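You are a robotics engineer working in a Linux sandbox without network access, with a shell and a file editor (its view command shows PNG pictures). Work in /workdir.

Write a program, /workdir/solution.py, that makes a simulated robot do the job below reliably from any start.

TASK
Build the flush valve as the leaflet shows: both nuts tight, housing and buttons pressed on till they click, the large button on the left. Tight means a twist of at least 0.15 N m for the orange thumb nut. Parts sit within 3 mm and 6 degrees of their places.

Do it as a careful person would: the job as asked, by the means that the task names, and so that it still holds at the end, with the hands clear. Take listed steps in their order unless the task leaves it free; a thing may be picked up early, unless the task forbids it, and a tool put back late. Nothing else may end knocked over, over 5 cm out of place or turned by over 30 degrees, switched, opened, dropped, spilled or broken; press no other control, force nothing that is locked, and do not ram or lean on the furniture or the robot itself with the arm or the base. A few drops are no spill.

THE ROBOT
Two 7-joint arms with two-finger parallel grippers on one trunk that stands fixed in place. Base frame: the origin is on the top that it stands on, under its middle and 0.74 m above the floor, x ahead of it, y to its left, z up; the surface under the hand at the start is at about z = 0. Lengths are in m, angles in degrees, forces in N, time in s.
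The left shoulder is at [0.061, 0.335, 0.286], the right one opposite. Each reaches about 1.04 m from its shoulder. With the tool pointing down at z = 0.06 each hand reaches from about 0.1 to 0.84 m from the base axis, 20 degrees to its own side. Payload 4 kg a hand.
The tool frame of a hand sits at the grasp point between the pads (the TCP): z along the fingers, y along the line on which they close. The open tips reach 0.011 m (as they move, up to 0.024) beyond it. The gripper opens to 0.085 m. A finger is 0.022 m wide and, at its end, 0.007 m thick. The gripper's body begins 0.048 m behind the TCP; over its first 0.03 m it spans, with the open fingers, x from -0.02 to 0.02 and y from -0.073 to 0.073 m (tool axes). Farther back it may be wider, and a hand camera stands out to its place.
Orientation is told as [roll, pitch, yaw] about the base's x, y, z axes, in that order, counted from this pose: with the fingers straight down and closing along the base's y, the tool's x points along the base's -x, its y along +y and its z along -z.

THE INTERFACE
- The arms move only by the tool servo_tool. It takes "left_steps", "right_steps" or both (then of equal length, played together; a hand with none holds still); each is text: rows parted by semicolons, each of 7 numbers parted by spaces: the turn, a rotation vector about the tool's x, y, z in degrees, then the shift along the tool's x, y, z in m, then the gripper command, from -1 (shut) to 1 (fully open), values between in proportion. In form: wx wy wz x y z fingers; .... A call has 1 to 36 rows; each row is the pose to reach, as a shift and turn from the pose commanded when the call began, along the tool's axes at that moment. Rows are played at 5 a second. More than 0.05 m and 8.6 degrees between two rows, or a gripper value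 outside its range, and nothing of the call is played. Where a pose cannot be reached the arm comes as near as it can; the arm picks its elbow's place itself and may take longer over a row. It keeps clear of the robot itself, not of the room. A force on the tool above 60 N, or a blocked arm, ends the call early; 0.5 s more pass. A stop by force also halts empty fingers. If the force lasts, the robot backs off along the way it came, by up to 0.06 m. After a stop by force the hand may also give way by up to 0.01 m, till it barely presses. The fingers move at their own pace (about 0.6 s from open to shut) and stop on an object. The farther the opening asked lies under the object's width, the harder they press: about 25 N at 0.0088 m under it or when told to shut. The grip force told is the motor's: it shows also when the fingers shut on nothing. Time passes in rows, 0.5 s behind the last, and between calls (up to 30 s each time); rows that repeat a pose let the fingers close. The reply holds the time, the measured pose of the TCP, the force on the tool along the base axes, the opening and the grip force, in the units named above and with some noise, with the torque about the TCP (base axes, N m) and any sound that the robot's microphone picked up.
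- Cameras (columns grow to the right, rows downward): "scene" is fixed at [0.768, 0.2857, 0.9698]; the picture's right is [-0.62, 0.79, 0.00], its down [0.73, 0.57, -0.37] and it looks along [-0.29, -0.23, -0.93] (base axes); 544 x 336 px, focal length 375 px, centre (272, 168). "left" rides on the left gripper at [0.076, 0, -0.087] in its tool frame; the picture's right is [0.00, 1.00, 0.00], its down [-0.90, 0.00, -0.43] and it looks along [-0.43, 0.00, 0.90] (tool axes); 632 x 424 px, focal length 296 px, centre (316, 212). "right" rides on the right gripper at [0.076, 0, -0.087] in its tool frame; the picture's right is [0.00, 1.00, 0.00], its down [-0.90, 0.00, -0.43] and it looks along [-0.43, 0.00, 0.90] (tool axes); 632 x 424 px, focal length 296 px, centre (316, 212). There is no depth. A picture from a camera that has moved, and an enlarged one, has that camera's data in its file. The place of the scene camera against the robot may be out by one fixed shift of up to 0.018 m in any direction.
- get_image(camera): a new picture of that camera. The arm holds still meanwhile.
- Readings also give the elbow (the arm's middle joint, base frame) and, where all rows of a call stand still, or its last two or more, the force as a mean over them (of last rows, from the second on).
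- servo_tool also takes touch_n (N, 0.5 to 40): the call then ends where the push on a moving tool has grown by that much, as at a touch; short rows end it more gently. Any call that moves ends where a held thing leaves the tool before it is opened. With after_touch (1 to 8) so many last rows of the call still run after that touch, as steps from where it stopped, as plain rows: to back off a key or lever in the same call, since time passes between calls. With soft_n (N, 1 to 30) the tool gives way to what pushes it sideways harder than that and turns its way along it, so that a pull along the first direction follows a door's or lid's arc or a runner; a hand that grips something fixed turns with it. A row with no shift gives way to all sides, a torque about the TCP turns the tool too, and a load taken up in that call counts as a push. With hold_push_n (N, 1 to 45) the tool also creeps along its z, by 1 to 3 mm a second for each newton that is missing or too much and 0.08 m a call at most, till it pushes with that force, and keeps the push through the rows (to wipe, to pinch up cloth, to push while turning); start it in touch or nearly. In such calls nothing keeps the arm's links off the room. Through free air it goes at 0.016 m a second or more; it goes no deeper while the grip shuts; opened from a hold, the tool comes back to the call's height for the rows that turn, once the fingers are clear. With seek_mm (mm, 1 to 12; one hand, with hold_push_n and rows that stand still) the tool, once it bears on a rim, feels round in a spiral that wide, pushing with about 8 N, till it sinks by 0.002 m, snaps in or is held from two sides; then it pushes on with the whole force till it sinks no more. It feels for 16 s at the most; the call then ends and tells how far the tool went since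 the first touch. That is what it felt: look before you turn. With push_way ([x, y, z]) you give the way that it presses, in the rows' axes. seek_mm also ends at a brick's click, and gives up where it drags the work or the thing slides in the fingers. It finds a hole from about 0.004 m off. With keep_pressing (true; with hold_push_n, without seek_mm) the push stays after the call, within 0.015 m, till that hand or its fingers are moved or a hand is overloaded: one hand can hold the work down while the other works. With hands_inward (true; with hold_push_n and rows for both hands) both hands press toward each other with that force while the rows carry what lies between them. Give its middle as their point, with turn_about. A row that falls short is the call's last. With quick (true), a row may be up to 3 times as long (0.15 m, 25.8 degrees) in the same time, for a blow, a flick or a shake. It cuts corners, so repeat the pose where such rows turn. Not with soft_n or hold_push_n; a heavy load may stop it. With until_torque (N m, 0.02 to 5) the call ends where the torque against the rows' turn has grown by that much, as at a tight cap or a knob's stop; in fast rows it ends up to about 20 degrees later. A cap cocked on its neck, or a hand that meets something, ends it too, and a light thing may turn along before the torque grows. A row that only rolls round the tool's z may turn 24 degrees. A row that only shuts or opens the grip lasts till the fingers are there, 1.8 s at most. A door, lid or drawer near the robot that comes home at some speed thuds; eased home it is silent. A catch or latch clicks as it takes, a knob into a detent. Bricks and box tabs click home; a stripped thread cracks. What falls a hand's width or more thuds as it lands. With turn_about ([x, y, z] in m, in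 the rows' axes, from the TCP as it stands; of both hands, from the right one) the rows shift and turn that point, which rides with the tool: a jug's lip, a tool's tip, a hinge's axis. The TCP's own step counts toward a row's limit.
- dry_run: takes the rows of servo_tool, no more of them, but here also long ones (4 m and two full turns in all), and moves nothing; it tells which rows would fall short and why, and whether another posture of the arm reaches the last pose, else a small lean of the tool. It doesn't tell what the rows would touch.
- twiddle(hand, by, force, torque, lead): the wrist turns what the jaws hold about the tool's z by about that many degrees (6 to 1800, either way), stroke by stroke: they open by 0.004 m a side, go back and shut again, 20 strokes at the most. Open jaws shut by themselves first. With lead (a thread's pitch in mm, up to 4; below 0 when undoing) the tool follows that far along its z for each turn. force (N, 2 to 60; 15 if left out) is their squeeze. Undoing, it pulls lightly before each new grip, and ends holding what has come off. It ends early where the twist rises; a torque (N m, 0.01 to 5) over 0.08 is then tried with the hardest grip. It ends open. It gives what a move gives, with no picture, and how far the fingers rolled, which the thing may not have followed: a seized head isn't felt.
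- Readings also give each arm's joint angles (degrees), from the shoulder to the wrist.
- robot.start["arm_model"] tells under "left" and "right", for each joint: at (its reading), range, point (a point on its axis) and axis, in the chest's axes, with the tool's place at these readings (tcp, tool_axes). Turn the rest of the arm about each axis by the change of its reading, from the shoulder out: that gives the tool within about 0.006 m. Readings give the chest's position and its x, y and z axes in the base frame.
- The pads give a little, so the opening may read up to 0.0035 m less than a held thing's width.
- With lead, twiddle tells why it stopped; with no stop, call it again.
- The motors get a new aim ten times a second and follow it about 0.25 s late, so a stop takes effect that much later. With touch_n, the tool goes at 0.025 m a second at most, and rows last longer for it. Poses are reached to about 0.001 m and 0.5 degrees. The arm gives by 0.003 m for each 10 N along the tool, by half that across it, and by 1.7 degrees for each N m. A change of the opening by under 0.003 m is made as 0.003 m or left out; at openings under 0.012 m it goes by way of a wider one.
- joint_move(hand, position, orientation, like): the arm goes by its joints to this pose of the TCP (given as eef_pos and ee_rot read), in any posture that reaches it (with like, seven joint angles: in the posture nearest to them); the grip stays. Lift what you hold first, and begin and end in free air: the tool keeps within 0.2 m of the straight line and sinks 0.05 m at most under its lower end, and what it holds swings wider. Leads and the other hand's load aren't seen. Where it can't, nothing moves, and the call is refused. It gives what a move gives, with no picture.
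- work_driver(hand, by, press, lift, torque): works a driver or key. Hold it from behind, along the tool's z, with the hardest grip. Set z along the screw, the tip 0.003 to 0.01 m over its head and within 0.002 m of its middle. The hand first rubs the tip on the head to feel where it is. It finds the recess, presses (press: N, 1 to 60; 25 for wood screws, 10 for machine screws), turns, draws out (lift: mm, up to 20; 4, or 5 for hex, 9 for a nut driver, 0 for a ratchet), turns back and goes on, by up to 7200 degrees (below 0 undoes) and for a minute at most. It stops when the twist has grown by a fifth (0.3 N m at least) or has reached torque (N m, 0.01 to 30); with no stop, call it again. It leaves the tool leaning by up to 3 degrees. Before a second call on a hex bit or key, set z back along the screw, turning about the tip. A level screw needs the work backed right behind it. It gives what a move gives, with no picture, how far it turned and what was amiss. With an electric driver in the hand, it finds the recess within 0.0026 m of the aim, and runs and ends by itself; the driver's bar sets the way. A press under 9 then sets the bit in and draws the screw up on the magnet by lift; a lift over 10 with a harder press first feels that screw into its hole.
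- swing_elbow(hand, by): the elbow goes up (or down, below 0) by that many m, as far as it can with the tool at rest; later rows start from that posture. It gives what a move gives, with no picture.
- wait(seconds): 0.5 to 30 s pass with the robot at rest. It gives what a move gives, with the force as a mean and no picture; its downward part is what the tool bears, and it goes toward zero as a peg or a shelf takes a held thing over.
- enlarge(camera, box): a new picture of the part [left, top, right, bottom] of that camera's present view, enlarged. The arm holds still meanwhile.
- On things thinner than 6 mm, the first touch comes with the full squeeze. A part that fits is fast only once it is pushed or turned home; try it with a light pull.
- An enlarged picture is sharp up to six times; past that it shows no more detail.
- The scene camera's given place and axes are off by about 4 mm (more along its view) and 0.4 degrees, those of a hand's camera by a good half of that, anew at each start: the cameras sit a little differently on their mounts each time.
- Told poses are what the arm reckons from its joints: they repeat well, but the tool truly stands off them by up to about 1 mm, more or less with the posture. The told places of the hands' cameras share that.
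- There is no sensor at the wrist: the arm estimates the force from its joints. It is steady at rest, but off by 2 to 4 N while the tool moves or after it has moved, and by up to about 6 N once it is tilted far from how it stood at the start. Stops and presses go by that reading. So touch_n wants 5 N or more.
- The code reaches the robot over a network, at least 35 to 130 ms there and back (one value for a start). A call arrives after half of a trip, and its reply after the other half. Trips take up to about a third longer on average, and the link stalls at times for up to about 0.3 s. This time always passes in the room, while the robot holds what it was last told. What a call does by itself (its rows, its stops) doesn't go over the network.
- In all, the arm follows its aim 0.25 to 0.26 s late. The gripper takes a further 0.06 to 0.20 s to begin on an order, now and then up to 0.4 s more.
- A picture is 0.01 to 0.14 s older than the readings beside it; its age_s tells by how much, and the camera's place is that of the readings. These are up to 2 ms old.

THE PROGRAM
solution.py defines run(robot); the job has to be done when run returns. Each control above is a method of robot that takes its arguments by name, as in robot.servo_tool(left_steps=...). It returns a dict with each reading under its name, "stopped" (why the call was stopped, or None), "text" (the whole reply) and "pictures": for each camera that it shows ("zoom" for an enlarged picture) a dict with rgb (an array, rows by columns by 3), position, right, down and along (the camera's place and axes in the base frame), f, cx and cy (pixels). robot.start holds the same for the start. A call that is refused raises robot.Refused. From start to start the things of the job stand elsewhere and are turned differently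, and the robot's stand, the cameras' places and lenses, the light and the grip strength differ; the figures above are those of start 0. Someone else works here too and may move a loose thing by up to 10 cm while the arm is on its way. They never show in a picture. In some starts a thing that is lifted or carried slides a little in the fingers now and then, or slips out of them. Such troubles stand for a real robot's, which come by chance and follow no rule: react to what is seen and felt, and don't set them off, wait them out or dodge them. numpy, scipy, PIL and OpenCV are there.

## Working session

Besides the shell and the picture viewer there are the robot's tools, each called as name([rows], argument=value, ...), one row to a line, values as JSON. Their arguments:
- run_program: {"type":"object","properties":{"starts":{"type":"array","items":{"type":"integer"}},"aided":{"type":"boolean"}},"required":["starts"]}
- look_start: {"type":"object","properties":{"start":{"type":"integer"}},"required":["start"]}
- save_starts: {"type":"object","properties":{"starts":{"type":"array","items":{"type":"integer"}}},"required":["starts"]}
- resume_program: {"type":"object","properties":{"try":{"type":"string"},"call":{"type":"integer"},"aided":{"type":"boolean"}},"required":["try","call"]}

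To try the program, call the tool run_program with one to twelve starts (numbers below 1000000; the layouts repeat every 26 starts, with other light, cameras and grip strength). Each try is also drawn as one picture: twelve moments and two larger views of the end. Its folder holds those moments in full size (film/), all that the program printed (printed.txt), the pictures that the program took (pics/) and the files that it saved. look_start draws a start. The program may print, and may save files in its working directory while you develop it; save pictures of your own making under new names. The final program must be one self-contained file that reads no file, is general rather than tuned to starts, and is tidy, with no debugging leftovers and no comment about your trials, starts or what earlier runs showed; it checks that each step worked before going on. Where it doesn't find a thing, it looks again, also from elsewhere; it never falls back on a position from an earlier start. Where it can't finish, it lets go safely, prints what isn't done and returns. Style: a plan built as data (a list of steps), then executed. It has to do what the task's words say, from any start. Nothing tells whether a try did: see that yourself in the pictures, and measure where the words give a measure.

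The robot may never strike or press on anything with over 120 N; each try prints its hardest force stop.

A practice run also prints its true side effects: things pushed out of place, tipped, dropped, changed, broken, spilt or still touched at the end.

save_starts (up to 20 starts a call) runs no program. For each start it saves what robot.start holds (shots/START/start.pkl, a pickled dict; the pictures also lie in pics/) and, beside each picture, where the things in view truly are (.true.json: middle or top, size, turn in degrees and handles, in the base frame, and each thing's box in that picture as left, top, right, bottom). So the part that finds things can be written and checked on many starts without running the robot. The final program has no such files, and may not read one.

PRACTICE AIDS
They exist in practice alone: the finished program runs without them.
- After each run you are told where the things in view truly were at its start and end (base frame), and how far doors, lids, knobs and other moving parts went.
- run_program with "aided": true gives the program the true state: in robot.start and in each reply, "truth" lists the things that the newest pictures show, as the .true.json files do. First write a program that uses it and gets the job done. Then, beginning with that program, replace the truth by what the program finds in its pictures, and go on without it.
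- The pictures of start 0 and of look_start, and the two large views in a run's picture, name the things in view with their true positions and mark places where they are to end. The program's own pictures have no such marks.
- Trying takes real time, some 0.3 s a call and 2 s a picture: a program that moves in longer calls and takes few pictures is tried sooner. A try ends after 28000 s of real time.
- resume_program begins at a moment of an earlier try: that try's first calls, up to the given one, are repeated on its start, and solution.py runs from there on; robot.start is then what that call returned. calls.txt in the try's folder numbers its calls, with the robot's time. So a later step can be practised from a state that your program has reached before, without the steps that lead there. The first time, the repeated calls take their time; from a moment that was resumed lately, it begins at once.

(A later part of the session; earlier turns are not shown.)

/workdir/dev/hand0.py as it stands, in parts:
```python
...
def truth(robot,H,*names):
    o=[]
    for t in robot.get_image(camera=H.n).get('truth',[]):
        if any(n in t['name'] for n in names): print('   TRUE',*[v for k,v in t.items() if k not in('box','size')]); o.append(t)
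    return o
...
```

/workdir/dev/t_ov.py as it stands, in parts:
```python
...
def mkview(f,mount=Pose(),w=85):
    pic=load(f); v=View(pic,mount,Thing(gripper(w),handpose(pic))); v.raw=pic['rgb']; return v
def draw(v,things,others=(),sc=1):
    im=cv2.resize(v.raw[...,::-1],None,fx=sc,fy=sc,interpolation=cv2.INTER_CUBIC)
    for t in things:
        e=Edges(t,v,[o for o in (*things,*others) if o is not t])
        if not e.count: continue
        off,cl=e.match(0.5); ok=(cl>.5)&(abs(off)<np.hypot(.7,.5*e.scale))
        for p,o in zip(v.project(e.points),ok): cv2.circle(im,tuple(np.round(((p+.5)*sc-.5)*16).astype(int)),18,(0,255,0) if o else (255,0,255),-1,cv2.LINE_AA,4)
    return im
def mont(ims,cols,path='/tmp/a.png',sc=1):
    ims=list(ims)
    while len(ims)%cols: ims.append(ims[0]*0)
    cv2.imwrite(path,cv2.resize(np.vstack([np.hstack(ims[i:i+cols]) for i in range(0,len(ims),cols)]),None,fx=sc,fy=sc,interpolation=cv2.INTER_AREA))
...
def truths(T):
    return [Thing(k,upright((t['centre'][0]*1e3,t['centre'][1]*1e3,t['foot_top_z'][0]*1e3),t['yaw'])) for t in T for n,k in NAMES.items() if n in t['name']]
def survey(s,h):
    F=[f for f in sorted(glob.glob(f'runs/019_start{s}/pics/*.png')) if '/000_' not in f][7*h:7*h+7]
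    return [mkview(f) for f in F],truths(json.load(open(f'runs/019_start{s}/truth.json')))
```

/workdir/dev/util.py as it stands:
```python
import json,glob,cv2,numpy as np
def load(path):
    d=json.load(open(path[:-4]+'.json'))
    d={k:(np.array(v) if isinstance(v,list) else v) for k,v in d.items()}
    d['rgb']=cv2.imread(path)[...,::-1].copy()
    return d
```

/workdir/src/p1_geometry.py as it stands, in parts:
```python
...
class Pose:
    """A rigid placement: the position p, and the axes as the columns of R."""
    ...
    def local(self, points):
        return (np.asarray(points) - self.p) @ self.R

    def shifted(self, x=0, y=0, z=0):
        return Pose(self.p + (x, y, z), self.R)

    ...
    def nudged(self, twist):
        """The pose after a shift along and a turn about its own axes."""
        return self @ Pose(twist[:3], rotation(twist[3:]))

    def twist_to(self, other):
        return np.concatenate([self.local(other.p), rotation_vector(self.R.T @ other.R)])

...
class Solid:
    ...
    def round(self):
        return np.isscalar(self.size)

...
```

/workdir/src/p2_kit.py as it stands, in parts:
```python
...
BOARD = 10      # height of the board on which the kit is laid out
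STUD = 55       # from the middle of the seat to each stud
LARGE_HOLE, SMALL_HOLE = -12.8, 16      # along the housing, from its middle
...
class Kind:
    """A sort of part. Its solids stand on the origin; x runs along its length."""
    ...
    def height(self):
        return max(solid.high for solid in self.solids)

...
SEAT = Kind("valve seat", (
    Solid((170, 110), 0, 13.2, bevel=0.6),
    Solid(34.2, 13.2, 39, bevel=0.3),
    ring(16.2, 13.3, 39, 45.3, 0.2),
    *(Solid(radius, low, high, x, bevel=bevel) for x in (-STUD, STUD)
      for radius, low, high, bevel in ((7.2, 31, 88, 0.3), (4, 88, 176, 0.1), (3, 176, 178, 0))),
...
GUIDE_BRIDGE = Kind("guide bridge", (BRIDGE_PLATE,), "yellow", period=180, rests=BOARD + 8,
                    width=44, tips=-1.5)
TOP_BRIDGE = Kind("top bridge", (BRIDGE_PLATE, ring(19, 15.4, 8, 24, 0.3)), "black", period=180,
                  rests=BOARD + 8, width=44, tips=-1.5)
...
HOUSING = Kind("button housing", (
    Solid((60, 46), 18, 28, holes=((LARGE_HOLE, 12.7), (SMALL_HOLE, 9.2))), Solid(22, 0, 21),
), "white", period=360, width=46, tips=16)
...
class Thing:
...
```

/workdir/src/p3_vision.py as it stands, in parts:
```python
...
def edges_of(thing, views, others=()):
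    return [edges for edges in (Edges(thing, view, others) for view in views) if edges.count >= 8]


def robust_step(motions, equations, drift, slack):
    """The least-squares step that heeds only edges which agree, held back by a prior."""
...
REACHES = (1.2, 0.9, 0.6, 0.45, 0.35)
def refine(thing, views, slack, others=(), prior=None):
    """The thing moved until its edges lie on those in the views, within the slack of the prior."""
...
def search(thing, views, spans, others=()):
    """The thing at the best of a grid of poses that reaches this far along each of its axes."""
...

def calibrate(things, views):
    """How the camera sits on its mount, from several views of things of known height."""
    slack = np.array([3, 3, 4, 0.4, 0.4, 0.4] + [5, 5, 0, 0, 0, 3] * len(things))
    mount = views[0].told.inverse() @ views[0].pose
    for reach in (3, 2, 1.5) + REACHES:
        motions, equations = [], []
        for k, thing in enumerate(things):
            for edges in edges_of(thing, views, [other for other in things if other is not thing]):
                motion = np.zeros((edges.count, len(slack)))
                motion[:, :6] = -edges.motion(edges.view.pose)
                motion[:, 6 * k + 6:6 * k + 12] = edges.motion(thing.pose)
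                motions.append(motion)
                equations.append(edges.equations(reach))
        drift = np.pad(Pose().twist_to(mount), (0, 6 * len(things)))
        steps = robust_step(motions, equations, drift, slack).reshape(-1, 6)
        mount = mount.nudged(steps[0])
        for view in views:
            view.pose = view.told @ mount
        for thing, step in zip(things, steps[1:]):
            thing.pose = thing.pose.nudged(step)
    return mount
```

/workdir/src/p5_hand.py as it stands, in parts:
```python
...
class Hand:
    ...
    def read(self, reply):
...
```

```bash
cd /workdir; cat > /tmp/x.py <<'EOF'
exec(open('dev/t_ov.py').read())
M=pickle.load(open('dev/m19.pkl','rb')); O={}
class Top(Solid):
    def side_edges(s,eye): return np.zeros((0,6))
def K(*so): return Kind('',so,'')
feats={'plate':K(SEAT.solids[0]),'platetop':K(Top((170,110),0,13.2,bevel=.6)),'body':K(Top(34.2,13,39,bevel=.3)),'lipin':K(Top(13.5,45,45.1)),'lipout':K(Top(16,45,45.1)),'post+':K(Top(7,87,88,55)),'post-':K(Top(7,87,88,-55)),'tip+':K(Top(3,177,178,55)),'tip-':K(Top(3,177,178,-55))}
for s in range(41,48):
  for h in (0,1):
    V,T=survey(s,h); p,R,P=M[s,h]
    for t,q in zip(T,P): t.pose=Pose(*q)
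    seat=[t for t in T if t.kind is SEAT][0]
    for i in (1,2,3):
        v=V[i]; v.pose=v.told@Pose(p,R)
        for n,k in feats.items():
            t=refine(search(Thing(k,seat.pose),[v],(1.5,1.5,0,0,0,0)),[v],(5,5,0,0,0,0))
            O.setdefault((n,i),[]).append((t.pose.p-seat.pose.p)[:2])
for n in feats: print(f'{n:9}',*[f'{np.median(O[n,i],0)}±{np.std(O[n,i],0).mean():.2f}' for i in (1,2,3)])
EOF
python3 /tmp/x.py
```

```text
plate     [-0.03 -0.07]±0.14 [-0.09 -0.01]±0.13 [0.1  0.06]±0.16
platetop  [-0.03 -0.07]±0.14 [-0.01 -0.02]±0.13 [0.1  0.05]±0.16
body      [-0.09  0.01]±0.14 [-0.03 -0.02]±0.11 [-0.02  0.2 ]±0.19
lipin     [-0.05  0.11]±0.14 [-0.06  0.01]±0.11 [-0.02 -0.03]±0.18
lipout    [ 0.02 -0.03]±0.17 [ 0.07 -0.19]±0.16 [0.03 0.05]±0.22
post+     [-0.02  0.61]±0.30 [0.34 0.84]±0.14 [-0.09  1.39]±0.81
post-     [-0.09 -1.18]±0.81 [ 0.14 -0.82]±0.16 [ 0.05 -0.69]±0.28
tip+      [0.08 1.07]±0.28 [-0.05  1.18]±0.20 [0.15 1.09]±0.51
tip-      [-0.03 -1.08]±0.33 [-0.13 -1.15]±0.20 [-0.01 -1.39]±0.22
```

```bash
cd /workdir; sed -i 's/^STUD = 55 /STUD = 56 /' src/p2_kit.py; python3 - <<'EOF'
s=open('src/p3_vision.py').read()
a=s.index('def calibrate')
s=s[:a]+'''def rough_mount(thing, views):
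    """The camera's shift on its mount, from where each view by itself puts the thing."""
    rows = [np.hstack([-view.told.R, np.eye(3)[:, :2]]) for view in views]
    seen = [search(thing, [view], (9, 9, 14, 0, 0, 0)).pose.p - thing.pose.p for view in views]
    shifts = np.linalg.lstsq(np.vstack([*rows, 0.1 * np.eye(5)]), np.r_[np.ravel(seen), [0] * 5],
                             rcond=None)[0]
    thing.pose = thing.pose.shifted(*shifts[3:])
    return Pose(shifts[:3])


def calibrate(things, views, mount):
    """How the camera sits on its mount, from several views of things of known height."""
    slack = np.array([3, 3, 6, 0.3, 0.3, 0.3] + [5, 5, 0, 0, 0, 3] * len(things))
    for reach in (2, 1.5) + REACHES:
        motions, equations = [], []
        for view in views:
            view.pose = view.told @ mount
        for k, thing in enumerate(things):
            for edges in edges_of(thing, views, [other for other in things if other is not thing]):
                motion = np.zeros((edges.count, len(slack)))
                motion[:, :6] = -edges.motion(edges.view.pose)
                motion[:, 6 * k + 6:6 * k + 12] = edges.motion(thing.pose)
                motions.append(motion)
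                equations.append(edges.equations(reach))
        drift = np.pad(Pose().twist_to(mount), (0, 6 * len(things)))
        steps = robust_step(motions, equations, drift, slack).reshape(-1, 6)
        mount = mount.nudged(steps[0])
        for thing, step in zip(things, steps[1:]):
            thing.pose = thing.pose.nudged(step)
    return mount


'''
open('src/p3_vision.py','w').write(s)
EOF
cat > /tmp/x.py <<'EOF'
exec(open('dev/t_ov.py').read())
M={}; O={}
class Top(Solid):
    def side_edges(s,eye): return np.zeros((0,6))
def K(*so): return Kind('',so,'')
feats={SEAT:{'tip+':K(Top(3,177,178,56)),'tip-':K(Top(3,177,178,-56))},GUIDE_BRIDGE:{'y+':K(Top(4.8,7,8,56)),'y-':K(Top(4.8,7,8,-56))},TOP_BRIDGE:{'b+':K(Top(4.8,7,8,56)),'b-':K(Top(4.8,7,8,-56))},HOUSING:{'L':K(Top(12.7,27,28,-12.8)),'S':K(Top(9.2,27,28,16))}}
for s in range(40,48):
  for h in (0,1):
    V,T=survey(s,h); seat=[t for t in T if t.kind is SEAT][0]; t=Thing(SEAT,seat.pose.shifted(2,-3))
    m0=rough_mount(t,V[:4]); m=calibrate([t],V[:4],m0)
    T2=[Thing(x.kind,x.pose) for x in T if (x.pose.p[1]>seat.pose.p[1])==(h==0) or x is seat]; m2=calibrate(T2,V,m)
    print(s,h,Pose().twist_to(m2),(m0.p-m2.p).round(1),m2.twist_to(m),(t.pose.p-seat.pose.p)[:2])
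    M[s,h]=(m2.p,m2.R)
    for t in T2:
        for n,k in feats.get(t.kind,{}).items():
            u=refine(Thing(k,t.pose),V,(5,5,3,0,0,0)); O.setdefault(n,[]).append(t.pose.local(u.pose.p)*(np.sign(np.cos(np.radians(t.pose.yaw-(90 if t.kind in(SEAT,HOUSING) else 180))))))
for n in O: print(n,np.median(O[n],0),np.std(O[n],0))
pickle.dump(M,open('dev/m19.pkl','wb'))
EOF
python3 /tmp/x.py
```

```text
40 0 [ 2.54  0.45 -0.49 -0.02  0.14 -0.2 ] [ 0.5 -0.3  0.2] [-0.26 -0.82  0.74 -0.08  0.04  0.06] [0.86 0.08]
40 1 [-0.35 -1.08 -9.41  0.07 -0.34  0.22] [-0.9 -0.5 -0.6] [-0.18 -0.7   0.05 -0.1   0.06 -0.13] [ 0.4  -0.12]
41 0 [ 0.23 -0.96  2.79  0.05 -0.03 -0.08] [-0.5 -0.5 -0.4] [-0.12 -0.14  0.15 -0.01  0.02  0.02] [0.6 0.3]
41 1 [-2.04 -0.54 -3.18 -0.14 -0.07 -0.02] [-0.2  0.5  0.9] [ 0.13 -0.36  0.7  -0.02 -0.01 -0.  ] [0.01 0.63]
42 0 [-2.2   1.44 -3.08 -0.05  0.28  0.15] [1.5 0.1 0.3] [-0.05  0.01  0.06 -0.02  0.04 -0.11] [-0.06  0.  ]
42 1 [-1.   -0.51  1.74  0.09 -0.02  0.36] [ 0.3 -0.6  0. ] [ 0.08 -0.35  0.27 -0.05 -0.03  0.02] [-0.1 -0.2]
43 0 [ 0.89  0.25  6.01 -0.   -0.11 -0.11] [-0.4 -0.3 -0.6] [-0.19 -0.35  0.11 -0.03  0.01  0.02] [-0.23  0.54]
43 1 [-0.49 -0.53  3.46  0.32 -0.13  0.03] [-0.3 -1.9 -1.9] [ 0.58 -1.38 -0.06 -0.2  -0.11  0.05] [-1.58 -0.06]
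44 0 [-0.22 -0.66  0.52  0.07 -0.14  0.01] [-1.  -0.5  0.1] [ 0.02  0.2  -0.08  0.04 -0.03  0.1 ] [-0.31  0.1 ]
44 1 [-1.32  0.78 -1.96  0.01  0.2  -0.18] [ 0.8 -0.3  1. ] [ 0.36 -0.28  0.42  0.01 -0.06  0.04] [ 0.2  -0.23]
45 0 [ 0.5   0.36 -2.03  0.1  -0.09 -0.02] [ 0.  -0.9  0.2] [ 0.2  -0.02  0.08  0.01 -0.04  0.03] [-0.36  0.23]
45 1 [-2.96 -1.36 -0.98 -0.03  0.1  -0.09] [ 0.2 -0.1  1.1] [-0.08 -0.05  0.51  0.01  0.03 -0.08] [-0.48 -0.12]
46 0 [-1.29 -0.82  1.09  0.15 -0.25  0.19] [-1.2 -1.1 -0.5] [-0.02  0.05 -0.03  0.02 -0.02  0.08] [-0.93 -0.22]
46 1 [ 0.48  1.14  2.04 -0.19  0.04  0.11] [0.  0.7 0.4] [-0.05  0.02  0.09  0.02  0.01  0.01] [-0.32 -0.07]
47 0 [1.4  0.02 0.58 0.02 0.   0.19] [-0.2 -0.3  0. ] [-0.53 -0.37  0.48 -0.02  0.02  0.05] [ 0.11 -0.21]
47 1 [ 0.25  0.17 -1.04 -0.09  0.06 -0.24] [0.2 0.1 0.4] [ 0.04 -0.02 -0.23 -0.   -0.   -0.04] [-0.14  0.01]
b+ [ 0.34 -0.28 -1.58] [0.46 0.24 0.63]
b- [-0.12 -0.16 -1.1 ] [0.27 0.12 0.74]
L [ 0.2   0.07 -0.41] [0.09 0.07 0.09]
S [ 0.43  0.21 -0.32] [0.07 0.06 0.11]
tip+ [0.04 0.01 0.14] [0.29 0.23 0.77]
tip- [-0.04 -0.02  0.4 ] [0.16 0.09 0.37]
y+ [ 1.07  0.03 -1.51] [0.52 0.67 1.08]
y- [-0.87  0.63 -2.24] [0.38 0.49 0.94]
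```

```bash
cd /workdir; cat > /tmp/x.py <<'EOF'
exec(open('dev/t_ov.py').read())
class Top(Solid):
    def side_edges(s,eye): return np.zeros((0,6))
def K(*so): return Kind('',so,'')
F=sorted(glob.glob('runs/009_start1/pics/*zoom.png')); M=[Pose(p*1000,R) for p,R in pickle.load(open('dev/mounts.pkl','rb'))]
ims=[]
for h,ids,feats in ((0,range(24),{GUIDE_BRIDGE:([21,22,23],[(4.8,8,56),(4.8,8,-56),(15.3,8,0)])}),(1,range(24,39),{TOP_BRIDGE:([30,31,32],[(4.8,8,56),(4.8,8,-56),(15.7,23.7,0)]),HOUSING:([24,25,26],[(12.7,28,-12.8),(9.2,28,16)])})):
    T=truths(json.load(open('runs/019_start40/truth.json')))
    V={i:mkview(F[i],M[h]) for i in ids}; T=[t for t in T if (t.pose.p[1]<-30)==(h==0)]
    m=calibrate(T,list(V.values()),M[h]); print(Pose().twist_to(m))
    for t in T:
        if t.kind in feats:
            ii,L=feats[t.kind]; ims+=[draw(V[i],[t]) for i in ii]
            for r,z,x in L: print(t.kind.name,x,[t.pose.local(refine(Thing(K(Top(r,z-1,z,x)),t.pose),vv,(5,5,sz,0,0,0)).pose.p) for vv,sz in [([V[i] for i in ii],3)]+[([V[i]],0) for i in ii]])
mont(ims,3,sc=.85)
EOF
python3 /tmp/x.py
```

```text
[-1.37 -2.28 -0.18  0.02 -0.08  0.13]
guide bridge 56 [array([-0.11, -0.08, -0.24]), array([-0.17, -0.06, -0.  ]), array([-0.46, -0.07, -0.  ]), array([ 0.01, -0.11, -0.  ])]
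guide bridge -56 [array([-0.02,  0.01, -0.34]), array([ 0.13,  0.12, -0.  ]), array([-0.15, -0.03, -0.  ]), array([ 0.24, -0.07, -0.  ])]
guide bridge 0 [array([-0.11, -0.04, -0.29]), array([-0.09,  0.09,  0.  ]), array([-0.38, -0.03,  0.  ]), array([ 0.1 , -0.19,  0.  ])]
[ 0.63  0.48  1.88  0.25 -0.03  0.08]
top bridge 56 [array([ 0.25, -0.01, -0.42]), array([0.19, 0.23, 0.  ]), array([-0.07, -0.1 ,  0.  ]), array([ 0.21, -0.18,  0.  ])]
top bridge -56 [array([ 0.02,  0.02, -0.56]), array([0.25, 0.37, 0.  ]), array([0.03, 0.03, 0.  ]), array([ 0.22, -0.31,  0.  ])]
top bridge 0 [array([ 0.2 , -0.48, -0.23]), array([-0.24,  0.46,  0.  ]), array([ 0.07, -0.49,  0.  ]), array([ 0.2, -0.6,  0. ])]
button housing -12.8 [array([0.16, 0.02, 0.05]), array([ 0.06, -0.02,  0.  ]), array([0.23, 0.14, 0.  ]), array([ 0.21, -0.05,  0.  ])]
button housing 16 [array([0.4 , 0.02, 0.07]), array([ 0.28, -0.02,  0.  ]), array([0.5 , 0.15, 0.  ]), array([ 0.41, -0.04,  0.  ])]
```

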